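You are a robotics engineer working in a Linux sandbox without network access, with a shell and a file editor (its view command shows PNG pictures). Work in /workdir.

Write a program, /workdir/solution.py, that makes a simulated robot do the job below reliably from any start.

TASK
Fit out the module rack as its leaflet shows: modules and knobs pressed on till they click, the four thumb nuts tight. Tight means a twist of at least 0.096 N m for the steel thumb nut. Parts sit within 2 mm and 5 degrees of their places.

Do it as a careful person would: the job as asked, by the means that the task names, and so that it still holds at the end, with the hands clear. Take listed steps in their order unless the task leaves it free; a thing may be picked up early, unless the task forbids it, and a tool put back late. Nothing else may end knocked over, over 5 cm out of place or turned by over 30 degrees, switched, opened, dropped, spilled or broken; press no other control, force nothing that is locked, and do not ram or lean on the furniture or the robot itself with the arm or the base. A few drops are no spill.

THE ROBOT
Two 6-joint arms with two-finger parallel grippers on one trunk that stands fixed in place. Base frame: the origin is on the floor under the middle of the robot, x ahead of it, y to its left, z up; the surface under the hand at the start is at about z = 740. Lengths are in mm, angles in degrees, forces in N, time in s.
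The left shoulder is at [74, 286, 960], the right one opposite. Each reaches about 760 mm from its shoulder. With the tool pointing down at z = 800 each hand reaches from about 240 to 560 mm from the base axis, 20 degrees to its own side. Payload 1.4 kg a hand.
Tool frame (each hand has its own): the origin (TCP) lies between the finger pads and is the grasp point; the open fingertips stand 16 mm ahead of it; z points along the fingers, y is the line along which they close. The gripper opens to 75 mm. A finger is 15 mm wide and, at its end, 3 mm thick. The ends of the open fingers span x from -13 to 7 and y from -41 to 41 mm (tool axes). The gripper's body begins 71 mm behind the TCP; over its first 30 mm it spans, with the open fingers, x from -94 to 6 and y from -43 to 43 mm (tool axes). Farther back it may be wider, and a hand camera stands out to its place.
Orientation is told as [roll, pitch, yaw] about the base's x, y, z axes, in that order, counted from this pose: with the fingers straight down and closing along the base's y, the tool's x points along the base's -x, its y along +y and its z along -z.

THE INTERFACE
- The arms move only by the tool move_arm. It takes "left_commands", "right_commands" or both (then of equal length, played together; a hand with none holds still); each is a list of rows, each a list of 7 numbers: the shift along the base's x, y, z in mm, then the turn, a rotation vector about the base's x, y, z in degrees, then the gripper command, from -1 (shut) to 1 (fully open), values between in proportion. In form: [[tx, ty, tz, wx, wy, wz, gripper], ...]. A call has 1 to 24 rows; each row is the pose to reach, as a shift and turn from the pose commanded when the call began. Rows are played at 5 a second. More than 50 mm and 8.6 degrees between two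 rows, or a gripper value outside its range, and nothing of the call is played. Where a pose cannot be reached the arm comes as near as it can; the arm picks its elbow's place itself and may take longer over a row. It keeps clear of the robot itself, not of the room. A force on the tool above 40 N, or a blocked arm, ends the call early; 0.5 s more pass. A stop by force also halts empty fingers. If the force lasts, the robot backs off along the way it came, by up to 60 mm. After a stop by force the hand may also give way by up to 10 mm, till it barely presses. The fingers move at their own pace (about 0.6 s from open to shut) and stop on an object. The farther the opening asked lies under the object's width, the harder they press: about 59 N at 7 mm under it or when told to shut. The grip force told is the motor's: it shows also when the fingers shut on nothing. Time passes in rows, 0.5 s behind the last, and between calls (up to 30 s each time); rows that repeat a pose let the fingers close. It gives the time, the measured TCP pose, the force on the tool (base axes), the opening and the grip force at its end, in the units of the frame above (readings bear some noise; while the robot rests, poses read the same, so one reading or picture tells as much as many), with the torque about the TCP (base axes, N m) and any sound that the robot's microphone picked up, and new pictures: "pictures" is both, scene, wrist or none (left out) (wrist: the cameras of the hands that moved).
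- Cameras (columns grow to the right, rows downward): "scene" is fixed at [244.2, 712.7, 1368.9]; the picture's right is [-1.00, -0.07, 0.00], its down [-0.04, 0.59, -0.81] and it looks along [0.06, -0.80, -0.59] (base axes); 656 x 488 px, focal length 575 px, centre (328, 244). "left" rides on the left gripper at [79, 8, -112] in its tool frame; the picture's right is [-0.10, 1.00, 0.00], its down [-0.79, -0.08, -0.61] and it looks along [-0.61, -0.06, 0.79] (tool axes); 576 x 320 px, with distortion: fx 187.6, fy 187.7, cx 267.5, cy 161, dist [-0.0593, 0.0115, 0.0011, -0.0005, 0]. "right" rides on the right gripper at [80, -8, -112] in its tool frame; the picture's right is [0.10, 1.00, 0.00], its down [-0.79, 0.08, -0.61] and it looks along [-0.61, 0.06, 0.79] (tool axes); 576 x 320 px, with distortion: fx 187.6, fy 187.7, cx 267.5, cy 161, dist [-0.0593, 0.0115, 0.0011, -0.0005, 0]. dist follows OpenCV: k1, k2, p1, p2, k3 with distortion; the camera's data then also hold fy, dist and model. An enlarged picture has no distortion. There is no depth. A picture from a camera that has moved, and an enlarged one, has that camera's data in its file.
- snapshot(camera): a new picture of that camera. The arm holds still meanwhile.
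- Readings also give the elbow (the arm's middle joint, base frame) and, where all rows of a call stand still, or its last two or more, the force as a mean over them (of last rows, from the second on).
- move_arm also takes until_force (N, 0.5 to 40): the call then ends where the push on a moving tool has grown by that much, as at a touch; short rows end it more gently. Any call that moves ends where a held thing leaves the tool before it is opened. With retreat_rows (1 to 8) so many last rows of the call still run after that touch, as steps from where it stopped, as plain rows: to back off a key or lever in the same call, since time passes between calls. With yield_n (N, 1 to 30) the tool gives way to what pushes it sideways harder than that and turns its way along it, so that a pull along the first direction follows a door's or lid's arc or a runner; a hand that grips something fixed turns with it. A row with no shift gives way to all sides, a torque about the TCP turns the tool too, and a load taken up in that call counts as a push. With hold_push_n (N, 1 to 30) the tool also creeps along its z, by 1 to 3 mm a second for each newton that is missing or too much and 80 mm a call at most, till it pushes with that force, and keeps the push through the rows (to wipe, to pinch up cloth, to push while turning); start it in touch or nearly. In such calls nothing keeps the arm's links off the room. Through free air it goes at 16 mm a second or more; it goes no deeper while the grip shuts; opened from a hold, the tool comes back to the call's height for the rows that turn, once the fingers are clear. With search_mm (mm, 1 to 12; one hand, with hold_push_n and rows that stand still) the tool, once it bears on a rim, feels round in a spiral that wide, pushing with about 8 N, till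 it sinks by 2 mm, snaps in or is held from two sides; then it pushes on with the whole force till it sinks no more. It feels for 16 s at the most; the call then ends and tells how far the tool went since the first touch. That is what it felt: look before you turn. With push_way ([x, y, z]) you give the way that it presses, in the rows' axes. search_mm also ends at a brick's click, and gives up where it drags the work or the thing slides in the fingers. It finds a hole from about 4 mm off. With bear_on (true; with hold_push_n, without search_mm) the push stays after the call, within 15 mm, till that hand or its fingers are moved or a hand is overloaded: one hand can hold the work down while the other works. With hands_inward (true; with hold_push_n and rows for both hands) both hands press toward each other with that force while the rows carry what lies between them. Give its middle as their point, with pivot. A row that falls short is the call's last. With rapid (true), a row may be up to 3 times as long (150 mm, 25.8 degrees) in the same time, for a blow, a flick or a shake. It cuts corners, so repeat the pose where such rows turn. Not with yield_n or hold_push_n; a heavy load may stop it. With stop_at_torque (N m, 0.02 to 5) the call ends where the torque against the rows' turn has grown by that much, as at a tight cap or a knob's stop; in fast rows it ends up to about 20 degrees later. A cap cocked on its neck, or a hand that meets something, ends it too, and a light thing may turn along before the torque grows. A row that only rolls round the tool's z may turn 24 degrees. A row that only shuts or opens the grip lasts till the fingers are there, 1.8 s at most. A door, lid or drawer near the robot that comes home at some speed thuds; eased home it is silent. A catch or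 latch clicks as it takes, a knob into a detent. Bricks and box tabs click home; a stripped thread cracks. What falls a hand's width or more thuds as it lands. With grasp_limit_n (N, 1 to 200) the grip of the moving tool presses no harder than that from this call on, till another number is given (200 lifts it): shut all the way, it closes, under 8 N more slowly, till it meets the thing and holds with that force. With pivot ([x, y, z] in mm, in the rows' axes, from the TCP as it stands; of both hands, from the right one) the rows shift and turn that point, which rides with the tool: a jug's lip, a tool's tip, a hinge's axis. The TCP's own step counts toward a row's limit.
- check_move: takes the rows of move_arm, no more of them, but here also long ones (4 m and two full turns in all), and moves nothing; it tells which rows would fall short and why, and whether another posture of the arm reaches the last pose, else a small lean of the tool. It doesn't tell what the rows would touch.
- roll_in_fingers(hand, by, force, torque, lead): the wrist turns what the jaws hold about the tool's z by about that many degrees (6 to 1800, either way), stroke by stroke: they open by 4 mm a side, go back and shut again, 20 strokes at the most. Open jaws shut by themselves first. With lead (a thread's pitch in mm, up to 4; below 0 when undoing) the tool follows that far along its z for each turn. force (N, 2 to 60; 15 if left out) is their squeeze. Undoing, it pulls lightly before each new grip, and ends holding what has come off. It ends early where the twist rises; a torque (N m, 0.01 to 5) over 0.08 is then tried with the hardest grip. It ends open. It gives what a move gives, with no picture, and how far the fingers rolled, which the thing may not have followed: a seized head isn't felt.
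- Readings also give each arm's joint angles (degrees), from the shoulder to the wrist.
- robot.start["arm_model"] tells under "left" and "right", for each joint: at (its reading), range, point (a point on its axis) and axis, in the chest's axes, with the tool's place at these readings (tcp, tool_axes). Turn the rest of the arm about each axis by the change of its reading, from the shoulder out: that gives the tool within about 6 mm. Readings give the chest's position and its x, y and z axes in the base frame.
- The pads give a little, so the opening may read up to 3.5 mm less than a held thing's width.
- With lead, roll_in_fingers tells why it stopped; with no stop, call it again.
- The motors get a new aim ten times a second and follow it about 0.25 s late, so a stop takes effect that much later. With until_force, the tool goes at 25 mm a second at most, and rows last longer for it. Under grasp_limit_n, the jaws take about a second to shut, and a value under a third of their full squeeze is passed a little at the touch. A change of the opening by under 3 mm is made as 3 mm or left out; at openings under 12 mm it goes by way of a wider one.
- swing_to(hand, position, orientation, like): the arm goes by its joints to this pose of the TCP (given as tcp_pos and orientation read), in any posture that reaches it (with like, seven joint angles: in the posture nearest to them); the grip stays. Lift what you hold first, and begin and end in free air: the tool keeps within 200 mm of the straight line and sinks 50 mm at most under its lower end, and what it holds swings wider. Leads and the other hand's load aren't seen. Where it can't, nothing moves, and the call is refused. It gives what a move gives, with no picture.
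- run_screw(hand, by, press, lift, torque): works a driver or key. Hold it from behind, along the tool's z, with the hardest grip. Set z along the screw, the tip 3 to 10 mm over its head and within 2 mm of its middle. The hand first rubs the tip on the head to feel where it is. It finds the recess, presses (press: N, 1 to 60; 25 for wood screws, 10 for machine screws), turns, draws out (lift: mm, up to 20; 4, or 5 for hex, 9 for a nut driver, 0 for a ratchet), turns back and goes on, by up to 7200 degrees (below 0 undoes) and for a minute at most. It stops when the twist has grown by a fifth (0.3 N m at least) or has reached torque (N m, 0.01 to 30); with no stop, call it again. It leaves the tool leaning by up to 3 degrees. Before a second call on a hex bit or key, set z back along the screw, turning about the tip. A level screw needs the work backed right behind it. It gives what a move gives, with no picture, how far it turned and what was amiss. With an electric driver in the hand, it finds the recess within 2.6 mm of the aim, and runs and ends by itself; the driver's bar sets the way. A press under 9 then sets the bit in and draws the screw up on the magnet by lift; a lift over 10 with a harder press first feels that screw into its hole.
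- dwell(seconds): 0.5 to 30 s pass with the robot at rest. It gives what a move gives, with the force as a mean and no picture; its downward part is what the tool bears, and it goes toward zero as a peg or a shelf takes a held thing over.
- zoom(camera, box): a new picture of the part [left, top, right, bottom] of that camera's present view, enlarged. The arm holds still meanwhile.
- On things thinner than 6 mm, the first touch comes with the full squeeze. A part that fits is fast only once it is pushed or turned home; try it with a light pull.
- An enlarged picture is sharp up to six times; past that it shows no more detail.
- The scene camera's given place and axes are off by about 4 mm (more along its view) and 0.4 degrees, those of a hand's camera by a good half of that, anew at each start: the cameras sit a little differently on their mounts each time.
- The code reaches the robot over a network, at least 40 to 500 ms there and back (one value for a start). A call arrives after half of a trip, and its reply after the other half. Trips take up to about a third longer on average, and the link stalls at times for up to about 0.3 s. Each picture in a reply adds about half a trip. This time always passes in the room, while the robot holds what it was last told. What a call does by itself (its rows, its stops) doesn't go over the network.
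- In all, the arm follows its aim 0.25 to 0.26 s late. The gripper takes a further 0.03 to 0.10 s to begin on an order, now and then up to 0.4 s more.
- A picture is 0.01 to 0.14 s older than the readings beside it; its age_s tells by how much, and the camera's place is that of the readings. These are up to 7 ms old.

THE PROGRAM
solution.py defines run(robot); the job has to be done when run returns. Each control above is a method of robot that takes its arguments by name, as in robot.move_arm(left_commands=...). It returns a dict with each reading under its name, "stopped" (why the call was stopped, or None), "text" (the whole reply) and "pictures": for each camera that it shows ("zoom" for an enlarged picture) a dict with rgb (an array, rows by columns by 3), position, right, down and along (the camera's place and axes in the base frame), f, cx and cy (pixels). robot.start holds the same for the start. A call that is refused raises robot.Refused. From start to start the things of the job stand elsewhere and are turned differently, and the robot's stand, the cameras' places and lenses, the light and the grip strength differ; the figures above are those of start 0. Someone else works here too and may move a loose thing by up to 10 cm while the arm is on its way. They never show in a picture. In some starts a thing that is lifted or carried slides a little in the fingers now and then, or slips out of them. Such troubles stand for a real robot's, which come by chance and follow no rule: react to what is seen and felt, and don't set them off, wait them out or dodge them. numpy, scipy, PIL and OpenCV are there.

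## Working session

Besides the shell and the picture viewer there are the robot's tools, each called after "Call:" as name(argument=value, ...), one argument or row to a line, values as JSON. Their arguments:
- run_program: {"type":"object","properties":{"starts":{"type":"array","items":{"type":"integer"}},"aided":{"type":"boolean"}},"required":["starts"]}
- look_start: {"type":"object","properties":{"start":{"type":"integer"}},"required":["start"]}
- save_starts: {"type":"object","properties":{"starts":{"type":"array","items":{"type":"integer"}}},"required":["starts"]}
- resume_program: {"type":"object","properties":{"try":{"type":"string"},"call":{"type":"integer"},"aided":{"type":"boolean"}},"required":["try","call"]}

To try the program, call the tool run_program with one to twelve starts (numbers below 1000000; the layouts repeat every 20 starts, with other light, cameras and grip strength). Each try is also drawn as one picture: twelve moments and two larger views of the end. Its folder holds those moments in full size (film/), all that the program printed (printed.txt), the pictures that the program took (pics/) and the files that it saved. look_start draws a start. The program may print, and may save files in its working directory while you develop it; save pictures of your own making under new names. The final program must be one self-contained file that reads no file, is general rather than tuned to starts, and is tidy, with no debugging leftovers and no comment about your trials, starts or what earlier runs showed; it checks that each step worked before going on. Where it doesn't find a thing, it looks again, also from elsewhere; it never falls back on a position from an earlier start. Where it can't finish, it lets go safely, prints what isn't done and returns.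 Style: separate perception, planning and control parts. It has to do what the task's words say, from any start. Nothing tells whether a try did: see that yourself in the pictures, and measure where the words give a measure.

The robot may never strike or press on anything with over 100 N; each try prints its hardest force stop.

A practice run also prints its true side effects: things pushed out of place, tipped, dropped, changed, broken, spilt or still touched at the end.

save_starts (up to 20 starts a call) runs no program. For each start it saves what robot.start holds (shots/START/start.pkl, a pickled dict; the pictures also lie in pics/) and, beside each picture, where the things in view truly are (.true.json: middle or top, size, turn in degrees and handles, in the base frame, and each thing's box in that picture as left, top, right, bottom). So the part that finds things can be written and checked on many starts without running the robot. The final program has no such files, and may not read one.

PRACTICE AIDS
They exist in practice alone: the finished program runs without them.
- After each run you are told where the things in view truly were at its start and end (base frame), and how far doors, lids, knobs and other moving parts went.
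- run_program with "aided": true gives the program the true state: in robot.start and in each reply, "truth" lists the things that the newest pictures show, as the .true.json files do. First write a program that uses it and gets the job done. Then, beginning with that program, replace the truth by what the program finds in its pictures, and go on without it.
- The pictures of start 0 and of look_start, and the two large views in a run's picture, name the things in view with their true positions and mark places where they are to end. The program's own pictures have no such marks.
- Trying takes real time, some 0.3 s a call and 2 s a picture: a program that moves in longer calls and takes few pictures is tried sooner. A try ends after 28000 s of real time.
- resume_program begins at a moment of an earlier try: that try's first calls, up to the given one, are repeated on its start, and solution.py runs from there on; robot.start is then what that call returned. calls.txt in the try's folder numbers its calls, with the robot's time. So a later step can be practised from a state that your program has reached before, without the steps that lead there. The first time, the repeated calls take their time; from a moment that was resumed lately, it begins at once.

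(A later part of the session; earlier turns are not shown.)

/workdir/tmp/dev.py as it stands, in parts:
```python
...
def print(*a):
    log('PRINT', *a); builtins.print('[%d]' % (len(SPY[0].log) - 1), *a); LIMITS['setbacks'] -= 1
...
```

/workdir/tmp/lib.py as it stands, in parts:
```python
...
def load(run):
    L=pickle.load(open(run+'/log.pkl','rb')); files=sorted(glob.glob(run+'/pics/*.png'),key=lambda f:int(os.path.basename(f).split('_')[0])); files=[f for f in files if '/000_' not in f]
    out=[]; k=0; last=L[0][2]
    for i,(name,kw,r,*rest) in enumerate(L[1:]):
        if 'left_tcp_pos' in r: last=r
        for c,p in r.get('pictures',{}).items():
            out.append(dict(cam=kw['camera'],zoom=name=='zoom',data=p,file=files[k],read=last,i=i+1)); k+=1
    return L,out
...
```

View /workdir/tmp/end3.png

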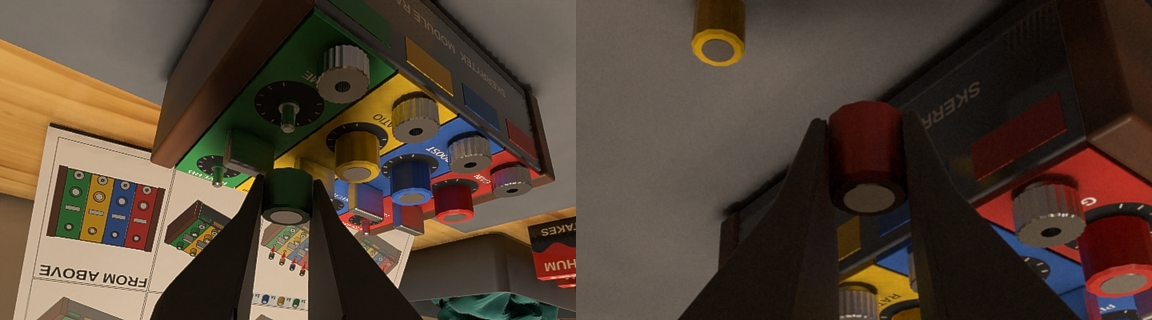

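Call:
run_program(
  starts=[552,553,554,555,556,557,558,559],
)

```text
start 552: the program ran to its end; ended at 2215 s after 1018 calls; force stops 0; side effects: none; picture: runs/056_start552/film.png
truly, at the start (base frame, mm): red module middle [601.0, -302.0, 770.0], turned 74.0 degrees; large red knob middle [310.0, -28.0, 758.0], turned -177.0 degrees; small red knob middle [403.0, 15.0, 758.0], turned 175.0 degrees; steel thumb nut middle [351.0, -10.0, 756.0], turned 160.0 degrees; blue module middle [521.0, 140.0, 786.0], turned -90.0 degrees; large blue knob middle [350.0, 105.0, 758.0], turned 137.0 degrees; small blue knob middle [452.0, -296.0, 758.0], turned 149.0 degrees; steel thumb nut middle [614.0, 47.0, 756.0], turned -123.0 degrees; yellow module middle [538.0, -167.0, 770.0], turned -83.0 degrees; large yellow knob middle [615.0, -51.0, 758.0], turned 16.0 degrees; small yellow knob middle [314.0, 59.0, 758.0], turned -62.0 degrees; steel thumb nut middle [380.0, -226.0, 756.0], turned -97.0 degrees; green module middle [525.0, 250.0, 770.0], turned 151.0 degrees; large green knob middle [399.0, -268.0, 758.0], turned 125.0 degrees; small green knob middle [374.0, 184.0, 758.0], turned -103.0 degrees; steel thumb nut middle [427.0, 108.0, 756.0], turned 6.0 degrees
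truly, at the end (base frame, mm): red module middle [479.0, 30.0, 799.0], turned -92.0 degrees; large red knob middle [453.0, 31.0, 826.0], turned -167.0 degrees; small red knob middle [525.0, 29.0, 826.0], turned -128.0 degrees; steel thumb nut middle [417.0, -53.0, 822.0], turned -179.0 degrees; blue module middle [478.0, -12.0, 799.0], turned -91.0 degrees; large blue knob middle [452.0, -12.0, 826.0], turned 75.0 degrees; small blue knob middle [524.0, -13.0, 826.0], turned -91.0 degrees; steel thumb nut middle [418.0, -11.0, 822.0], turned -135.0 degrees; yellow module middle [477.0, -54.0, 799.0], turned -91.0 degrees; large yellow knob middle [451.0, -54.0, 826.0], turned -30.0 degrees; small yellow knob middle [523.0, -55.0, 826.0], turned -170.0 degrees; steel thumb nut middle [416.0, -95.0, 822.0], turned -67.0 degrees; green module middle [476.0, -96.0, 799.0], turned -91.0 degrees; large green knob middle [450.0, -96.0, 826.0], turned 162.0 degrees; small green knob middle [522.0, -97.0, 826.0], turned -170.0 degrees; steel thumb nut middle [419.0, 31.0, 822.0], turned -116.0 degrees
The rack is fitted out.

start 553: the program ran to its end; ended at 2985 s after 1255 calls; force stops 0; side effects: none; picture: runs/056_start553/film.png
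truly, at the start (base frame, mm): red module middle [521.0, -225.0, 786.0], turned -90.0 degrees; large red knob middle [406.0, 195.0, 758.0], turned -139.0 degrees; small red knob middle [408.0, 6.0, 758.0], turned -84.0 degrees; steel thumb nut middle [358.0, -1.0, 756.0], turned -5.0 degrees; blue module middle [521.0, 190.0, 786.0], turned -90.0 degrees; large blue knob middle [372.0, -107.0, 758.0], turned -127.0 degrees; small blue knob middle [265.0, -48.0, 748.0], turned -95.0 degrees; steel thumb nut middle [353.0, 131.0, 756.0], turned -26.0 degrees; yellow module middle [543.0, -127.0, 770.0], turned 92.0 degrees; large yellow knob middle [406.0, -154.0, 758.0], turned -108.0 degrees; small yellow knob middle [402.0, 85.0, 758.0], turned -63.0 degrees; green module middle [619.0, 301.0, 770.0], turned -11.0 degrees; large green knob middle [408.0, -208.0, 758.0], turned -124.0 degrees; small green knob middle [397.0, 360.0, 748.0], turned 180.0 degrees; steel thumb nut middle [358.0, 183.0, 756.0], turned 59.0 degrees; grey project board middle [451.0, 20.0, 745.0], turned -90.0 degrees
truly, at the end (base frame, mm): red module middle [473.0, 87.0, 799.0], turned -89.0 degrees; large red knob middle [447.0, 87.0, 826.0], turned -153.0 degrees; small red knob middle [519.0, 88.0, 826.0], turned -159.0 degrees; steel thumb nut middle [415.0, 2.0, 822.0], turned -24.0 degrees; blue module middle [474.0, 45.0, 799.0], turned -89.0 degrees; large blue knob middle [448.0, 45.0, 826.0], turned -29.0 degrees; small blue knob middle [520.0, 46.0, 826.0], turned 43.0 degrees; steel thumb nut middle [414.0, 44.0, 822.0], turned 53.0 degrees; yellow module middle [475.0, 3.0, 799.0], turned -89.0 degrees; large yellow knob middle [449.0, 3.0, 826.0], turned 166.0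 degrees; small yellow knob middle [521.0, 4.0, 826.0], turned -134.0 degrees; steel thumb nut middle [415.0, -40.0, 822.0], turned -172.0 degrees; green module middle [475.0, -39.0, 799.0], turned -89.0 degrees; large green knob middle [449.0, -39.0, 826.0], turned -44.0 degrees; small green knob middle [521.0, -38.0, 826.0], turned 48.0 degrees; steel thumb nut middle [413.0, 86.0, 822.0], turned 59.0 degrees
Setback: the right arm stopped: stopped in row 8 (right hand): the held thing left the tool; the commanded pose is now the measured one.
Setback: the left arm stopped: stopped in row 10 (left hand): the held thing left the tool; the commanded pose is now the measured one.
Setback: the fingers did not close on the thumb nut as planned.
Setback: the right arm stopped: stopped in row 8 (right hand): the held thing left the tool; the commanded pose is now the measured one.
Setback: the green small knob is not as it was last seen.
The rack is fitted out.

start 554: the program ran to its end; ended at 2380 s after 1006 calls; force stops 0; side effects: none; picture: runs/056_start554/film.png
truly, at the start (base frame, mm): red module middle [521.0, -175.0, 786.0], turned -90.0 degrees; large red knob middle [339.0, 65.0, 758.0], turned -13.0 degrees; small red knob middle [351.0, 249.0, 758.0], turned 39.0 degrees; blue module middle [549.0, 233.0, 770.0], turned 78.0 degrees; large blue knob middle [400.0, 148.0, 758.0], turned -121.0 degrees; small blue knob middle [401.0, -137.0, 758.0], turned -64.0 degrees; steel thumb nut middle [394.0, 87.0, 756.0], turned -124.0 degrees; yellow module middle [521.0, -100.0, 786.0], turned -90.0 degrees; large yellow knob middle [328.0, 19.0, 758.0], turned 32.0 degrees; small yellow knob middle [314.0, -37.0, 758.0],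 turned -48.0 degrees; steel thumb nut middle [643.0, -72.0, 746.0], turned 41.0 degrees; green module middle [503.0, 364.0, 770.0], turned -72.0 degrees; large green knob middle [322.0, -139.0, 758.0], turned -61.0 degrees; small green knob middle [293.0, 255.0, 758.0], turned 88.0 degrees; steel thumb nut middle [425.0, -72.0, 756.0], turned 34.0 degrees; grey project board middle [451.0, 70.0, 745.0], turned -90.0 degrees
truly, at the end (base frame, mm): red module middle [475.0, 135.0, 799.0], turned -89.0 degrees; large red knob middle [449.0, 134.0, 826.0], turned 65.0 degrees; small red knob middle [521.0, 135.0, 826.0], turned 96.0 degrees; steel thumb nut middle [415.0, 134.0, 822.0], turned -103.0 degrees; blue module middle [476.0, 93.0, 799.0], turned -89.0 degrees; large blue knob middle [450.0, 92.0, 826.0], turned 133.0 degrees; small blue knob middle [522.0, 93.0, 826.0], turned -45.0 degrees; steel thumb nut middle [417.0, 50.0, 822.0], turned 65.0 degrees; yellow module middle [477.0, 51.0, 799.0], turned -89.0 degrees; large yellow knob middle [451.0, 50.0, 826.0], turned 173.0 degrees; small yellow knob middle [523.0, 51.0, 826.0], turned -25.0 degrees; steel thumb nut middle [417.0, 8.0, 822.0], turned 20.0 degrees; green module middle [477.0, 9.0, 799.0], turned -89.0 degrees; large green knob middle [451.0, 8.0, 826.0], turned 3.0 degrees; small green knob middle [523.0, 10.0, 826.0], turned 161.0 degrees; steel thumb nut middle [416.0, 92.0, 822.0], turned 19.0 degrees
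Setback: the fingers did not close on the yellow small knob as planned.
The rack is fitted out.

start 555: the program ran to its end; ended at 2169 s after 1036 calls; force stops 0; side effects: none; picture: runs/056_start555/film.png
truly, at the start (base frame, mm): red module middle [522.0, -229.0, 770.0], turned -84.0 degrees; large red knob middle [560.0, -66.0, 758.0], turned 124.0 degrees; small red knob middle [458.0, 202.0, 758.0], turned -141.0 degrees; steel thumb nut middle [344.0, 63.0, 756.0], turned 17.0 degrees; blue module middle [435.0, 164.0, 770.0], turned -87.0 degrees; large blue knob middle [282.0, 186.0, 758.0], turned 86.0 degrees; small blue knob middle [372.0, -203.0, 758.0], turned 18.0 degrees; steel thumb nut middle [592.0, -7.0, 746.0], turned -136.0 degrees; yellow module middle [471.0, -150.0, 786.0], turned -90.0 degrees; large yellow knob middle [327.0, 19.0, 758.0], turned -75.0 degrees; small yellow knob middle [277.0, -81.0, 758.0], turned 24.0 degrees; steel thumb nut middle [390.0, 215.0, 756.0], turned 139.0 degrees; green module middle [478.0, 304.0, 770.0], turned -75.0 degrees; large green knob middle [257.0, -253.0, 758.0], turned -33.0 degrees; small green knob middle [216.0, 199.0, 748.0], turned -88.0 degrees; steel thumb nut middle [277.0, -12.0, 756.0], turned -50.0 degrees
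truly, at the end (base frame, mm): red module middle [424.0, 84.0, 799.0], turned -89.0 degrees; large red knob middle [398.0, 84.0, 826.0], turned 133.0 degrees; small red knob middle [470.0, 85.0, 826.0], turned -58.0 degrees; steel thumb nut middle [365.0, 0.0, 822.0], turned 177.0 degrees; blue module middle [424.0, 42.0, 799.0], turned -89.0 degrees; large blue knob middle [398.0, 42.0, 826.0], turned 22.0 degrees; small blue knob middle [470.0, 43.0, 826.0], turned -32.0 degrees; steel thumb nut middle [365.0, -42.0, 822.0], turned -120.0 degrees; yellow module middle [425.0, 1.0, 799.0], turned -89.0 degrees; large yellow knob middle [399.0, 0.0, 826.0], turned -64.0 degrees; small yellow knob middle [471.0, 1.0, 826.0], turned -3.0 degrees; steel thumb nut middle [364.0, 84.0, 822.0], turned -92.0 degrees; green module middle [425.0, -41.0, 799.0], turned -89.0 degrees; large green knob middle [399.0, -42.0, 826.0], turned 47.0 degrees; small green knob middle [471.0, -41.0, 826.0], turned -119.0 degrees; steel thumb nut middle [364.0, 42.0, 822.0], turned 81.0 degrees
The rack is fitted out.

start 556: the program ran to its end; ended at 2162 s after 1029 calls; force stops 0; side effects: none; picture: runs/056_start556/film.png
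truly, at the start (base frame, mm): red module middle [471.0, -317.0, 770.0], turned -91.0 degrees; large red knob middle [269.0, -53.0, 758.0], turned 124.0 degrees; small red knob middle [350.0, -37.0, 758.0], turned -123.0 degrees; steel thumb nut middle [263.0, 12.0, 756.0], turned -116.0 degrees; blue module middle [506.0, 141.0, 770.0], turned -93.0 degrees; large blue knob middle [286.0, 170.0, 758.0], turned 90.0 degrees; small blue knob middle [251.0, -230.0, 758.0], turned 60.0 degrees; steel thumb nut middle [280.0, -163.0, 756.0], turned 77.0 degrees; yellow module middle [471.0, -200.0, 786.0], turned -90.0 degrees; large yellow knob middle [338.0, 135.0, 758.0], turned 16.0 degrees; small yellow knob middle [305.0, -13.0, 758.0], turned -158.0 degrees; steel thumb nut middle [272.0, -113.0, 756.0], turned -152.0 degrees; green module middle [456.0, 219.0, 770.0], turned 101.0 degrees; large green knob middle [392.0, -253.0, 758.0], turned 28.0 degrees; small green knob middle [246.0, 85.0, 758.0], turned -39.0 degrees; grey project board middle [401.0, -30.0, 745.0], turned -90.0 degrees
truly, at the end (base frame, mm): red module middle [424.0, 36.0, 799.0], turned -89.0 degrees; large red knob middle [398.0, 36.0, 826.0], turned 41.0 degrees; small red knob middle [470.0, 38.0, 826.0], turned -99.0 degrees; steel thumb nut middle [364.0, 35.0, 822.0], turned -87.0 degrees; blue module middle [425.0, -5.0, 799.0], turned -89.0 degrees; large blue knob middle [399.0, -6.0, 826.0], turned -174.0 degrees; small blue knob middle [471.0, -5.0, 826.0], turned 22.0 degrees; steel thumb nut middle [367.0, -91.0, 822.0], turned 99.0 degrees; yellow module middle [426.0, -47.0, 799.0], turned -89.0 degrees; large yellow knob middle [400.0, -48.0, 826.0], turned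 123.0 degrees; small yellow knob middle [472.0, -47.0, 826.0], turned 145.0 degrees; steel thumb nut middle [366.0, -49.0, 822.0], turned -58.0 degrees; green module middle [427.0, -89.0, 799.0], turned -89.0 degrees; large green knob middle [401.0, -90.0, 826.0], turned 10.0 degrees; small green knob middle [473.0, -89.0, 826.0], turned 146.0 degrees; steel thumb nut middle [365.0, -7.0, 822.0], turned 68.0 degrees
The rack is fitted out.

start 557: the program ran to its end; ended at 2409 s after 1131 calls; force stops 0; side effects: none; picture: runs/056_start557/film.png
truly, at the start (base frame, mm): red module middle [361.0, -241.0, 770.0], turned 169.0 degrees; large red knob middle [287.0, -128.0, 758.0], turned -78.0 degrees; small red knob middle [396.0, 90.0, 758.0], turned 175.0 degrees; steel thumb nut middle [330.0, 123.0, 756.0], turned 9.0 degrees; blue module middle [471.0, 140.0, 786.0], turned -90.0 degrees; large blue knob middle [257.0, -55.0, 758.0], turned -152.0 degrees; small blue knob middle [444.0, -319.0, 758.0], turned -3.0 degrees; steel thumb nut middle [349.0, -60.0, 756.0], turned -86.0 degrees; yellow module middle [471.0, -200.0, 786.0], turned -90.0 degrees; large yellow knob middle [260.0, 132.0, 758.0], turned -90.0 degrees; small yellow knob middle [583.0, -50.0, 748.0], turned 92.0 degrees; steel thumb nut middle [312.0, -29.0, 756.0], turned 27.0 degrees; green module middle [471.0, 215.0, 786.0], turned -90.0 degrees; large green knob middle [424.0, -249.0, 758.0], turned -170.0 degrees; small green knob middle [515.0, 277.0, 758.0], turned 8.0 degrees; steel thumb nut middle [579.0, -225.0, 749.0], turned 92.0 degrees
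truly, at the end (base frame, mm): red module middle [461.0, 33.0, 799.0], turned -90.0 degrees; large red knob middle [435.0, 33.0, 826.0], turned -15.0 degrees; small red knob middle [507.0, 33.0, 826.0], turned -105.0 degrees; steel thumb nut middle [401.0, 34.0, 822.0], turned 138.0 degrees; blue module middle [461.0, -9.0, 799.0], turned -90.0 degrees; large blue knob middle [435.0, -9.0, 826.0], turned -59.0 degrees; small blue knob middle [507.0, -9.0, 826.0], turned 95.0 degrees; steel thumb nut middle [401.0, -50.0, 822.0], turned -90.0 degrees; yellow module middle [461.0, -51.0, 799.0], turned -91.0 degrees; large yellow knob middle [435.0, -50.0, 826.0], turned -128.0 degrees; small yellow knob middle [507.0, -51.0, 826.0], turned -130.0 degrees; steel thumb nut middle [401.0, -8.0, 822.0], turned 27.0 degrees; green module middle [461.0, -93.0, 799.0], turned -90.0 degrees; large green knob middle [435.0, -93.0, 826.0], turned 65.0 degrees; small green knob middle [507.0, -93.0, 826.0], turned -6.0 degrees; steel thumb nut middle [401.0, -92.0, 822.0], turned 53.0 degrees
Setback: the red module is not as it was last seen.
Setback: the right arm stopped: row 3 (row 3: joint 4 at its end (1 is at the shoulder); short by 5.0 mm and 0.0 degrees).
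Setback: the yellow small knob is not as it was last seen.
Setback: the yellow small knob is not to be seen.
The rack is fitted out.

start 558: the program ran to its end; ended at 2098 s after 987 calls; force stops 0; side effects: none; picture: runs/056_start558/film.png
truly, at the start (base frame, mm): red module middle [613.0, -158.0, 769.0], turned 3.0 degrees; large red knob middle [355.0, 134.0, 758.0], turned 91.0 degrees; small red knob middle [380.0, -57.0, 758.0], turned -174.0 degrees; steel thumb nut middle [338.0, 190.0, 756.0], turned -69.0 degrees; blue module middle [498.0, 217.0, 770.0], turned -91.0 degrees; large blue knob middle [359.0, 76.0, 758.0], turned -112.0 degrees; small blue knob middle [315.0, -188.0, 758.0], turned 95.0 degrees; steel thumb nut middle [614.0, 132.0, 756.0], turned 105.0 degrees; yellow module middle [503.0, -91.0, 770.0], turned -68.0 degrees; large yellow knob middle [385.0, -98.0, 758.0], turned -1.0 degrees; small yellow knob middle [394.0, 186.0, 758.0], turned -164.0 degrees; steel thumb nut middle [350.0, 20.0, 756.0], turned -160.0 degrees; green module middle [537.0, 338.0, 770.0], turned -81.0 degrees; large green knob middle [371.0, -221.0, 758.0], turned -94.0 degrees; small green knob middle [307.0, 280.0, 758.0], turned 62.0 degrees; steel thumb nut middle [371.0, 248.0, 756.0], turned 106.0 degrees
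truly, at the end (base frame, mm): red module middle [472.0, 137.0, 799.0], turned -89.0 degrees; large red knob middle [446.0, 137.0, 826.0], turned 126.0 degrees; small red knob middle [518.0, 138.0, 826.0], turned -165.0 degrees; steel thumb nut middle [413.0, 94.0, 822.0], turned -21.0 degrees; blue module middle [473.0, 95.0, 799.0], turned -89.0 degrees; large blue knob middle [447.0, 95.0, 826.0], turned 28.0 degrees; small blue knob middle [519.0, 96.0, 826.0], turned 142.0 degrees; steel thumb nut middle [414.0, 10.0, 822.0], turned 75.0 degrees; yellow module middle [474.0, 53.0, 799.0], turned -89.0 degrees; large yellow knob middle [448.0, 53.0, 826.0], turned 71.0 degrees; small yellow knob middle [520.0, 54.0, 826.0], turned -138.0 degrees; steel thumb nut middle [414.0, 52.0, 822.0], turned -132.0 degrees; green module middle [474.0, 11.0, 799.0], turned -89.0 degrees; large green knob middle [448.0, 11.0, 826.0], turned -154.0 degrees; small green knob middle [520.0, 12.0, 826.0], turned 85.0 degrees; steel thumb nut middle [412.0, 136.0, 822.0], turned 64.0 degrees
Setback: the thumb nut is not as it was last seen.
The rack is fitted out.

start 559: the program ran to its end; ended at 1885 s after 922 calls; force stops 0; side effects: none; picture: runs/056_start559/film.png
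truly, at the start (base frame, mm): red module middle [535.0, -365.0, 770.0], turned -87.0 degrees; large red knob middle [348.0, -256.0, 758.0], turned -26.0 degrees; small red knob middle [356.0, -13.0, 758.0], turned -9.0 degrees; steel thumb nut middle [468.0, 43.0, 756.0], turned -3.0 degrees; blue module middle [471.0, 90.0, 786.0], turned -90.0 degrees; large blue knob middle [303.0, 81.0, 758.0], turned -53.0 degrees; small blue knob middle [376.0, -297.0, 758.0], turned 130.0 degrees; steel thumb nut middle [557.0, -14.0, 756.0], turned 3.0 degrees; yellow module middle [471.0, -250.0, 786.0], turned -90.0 degrees; large yellow knob middle [315.0, 31.0, 758.0], turned 73.0 degrees; small yellow knob middle [309.0, -195.0, 758.0], turned 64.0 degrees; steel thumb nut middle [329.0, -151.0, 756.0], turned 36.0 degrees; green module middle [471.0, 165.0, 786.0], turned -90.0 degrees; large green knob middle [320.0, -362.0, 758.0], turned -13.0 degrees; small green knob middle [519.0, 209.0, 758.0], turned 169.0 degrees; steel thumb nut middle [357.0, 115.0, 756.0], turned 18.0 degrees
truly, at the end (base frame, mm): red module middle [425.0, -21.0, 799.0], turned -91.0 degrees; large red knob middle [399.0, -20.0, 826.0], turned -119.0 degrees; small red knob middle [471.0, -22.0, 826.0], turned 95.0 degrees; blue module middle [424.0, -63.0, 799.0], turned -91.0 degrees; large blue knob middle [398.0, -63.0, 826.0], turned -9.0 degrees; small blue knob middle [470.0, -63.0, 826.0], turned -104.0 degrees; steel thumb nut middle [364.0, -104.0, 822.0], turned 19.0 degrees; yellow module middle [424.0, -105.0, 799.0], turned -91.0 degrees; large yellow knob middle [398.0, -104.0, 826.0], turned -76.0 degrees; small yellow knob middle [470.0, -106.0, 826.0], turned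 36.0 degrees; steel thumb nut middle [363.0, -146.0, 822.0], turned -30.0 degrees; green module middle [423.0, -147.0, 799.0], turned -91.0 degrees; large green knob middle [397.0, -147.0, 826.0], turned -106.0 degrees; small green knob middle [469.0, -147.0, 826.0], turned 131.0 degrees; steel thumb nut middle [365.0, -20.0, 822.0], turned 29.0 degrees; cassette middle [456.0, 425.0, 775.0], turned -177.0 degrees
Setback: the right arm stopped: stopped in row 7 (right hand): the held thing left the tool; the commanded pose is now the measured one.
The rack is fitted out.
```

```bash
cd /workdir; python3 - <<'EOF'
import glob,os,cv2,numpy as np,json
fs=sorted(glob.glob('runs/056_start559/pics/*.png'),key=lambda f:int(os.path.basename(f).split('_')[0]))
best=[]
for f in fs[-70:]:
    j=json.load(open(f[:-4]+'.json'))
    if 'position' not in j: j=j.get('camera',j)
    P=np.array(j['position']);ok=0
    for p in ([364,-62,822],[364,-104,822],[365,-20,822]):
        d=np.array(p)-P; z=d@j['along']; u=j['f']*(d@j['right'])/z+j['cx']; v=j['f']*(d@j['down'])/z+j['cy']
        ok+= z>0 and 25<u<550 and 25<v<295
    if ok==3: best.append(f)
print(len(fs),[os.path.basename(f) for f in best])
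cv2.imwrite('tmp/end4.png',np.hstack([cv2.resize(cv2.imread(f),(576,320)) for f in best[-2:]]))
EOF
cmp solution.py solution_055.py && echo same; grep -n -i "open(\|pickle\|truth\|practice\|debug\|TODO\|imwrite\|trial" solution.py; sed -n 1,25p solution.py; grep -h "held thing left" runs/055_start*/printed.txt runs/056_start*/printed.txt | wc -l
```

```text
285 ['778_zoom.png', '812_zoom.png']
same
"""Fits out the module rack as its leaflet shows.

Sections: geometry and kinematics, shapes of the things, perception, planning, control, and the job.
Lengths are in mm and angles in radians, unless a name or a comment says degrees. A pose is a 4 x 4 matrix.
"""
import contextlib
import copy
import functools
import itertools
import re
from collections import namedtuple

import cv2
import numpy as np
from scipy.spatial.transform import Rotation

# ======================================================================================================
# Geometry and kinematics
# ======================================================================================================

DEG = np.pi / 180
EX, EY, EZ = np.eye(3)
HANDS = ("left", "right")
SIDE = {"left": 1.0, "right": -1.0}

5
```

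View /workdir/tmp/end4.png

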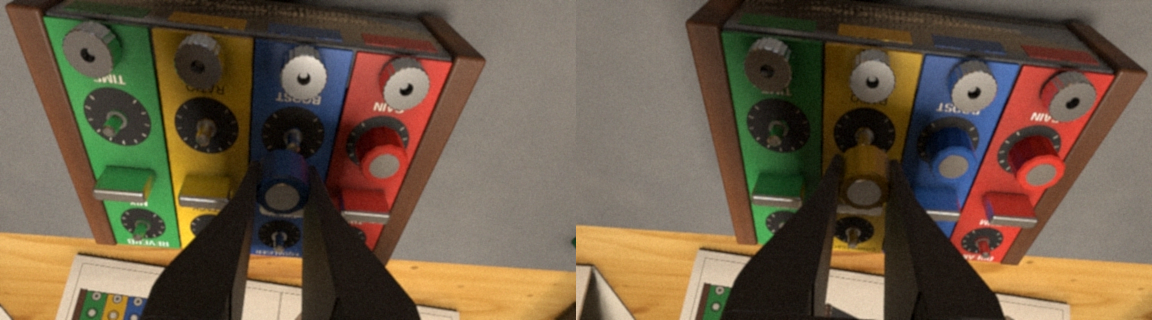

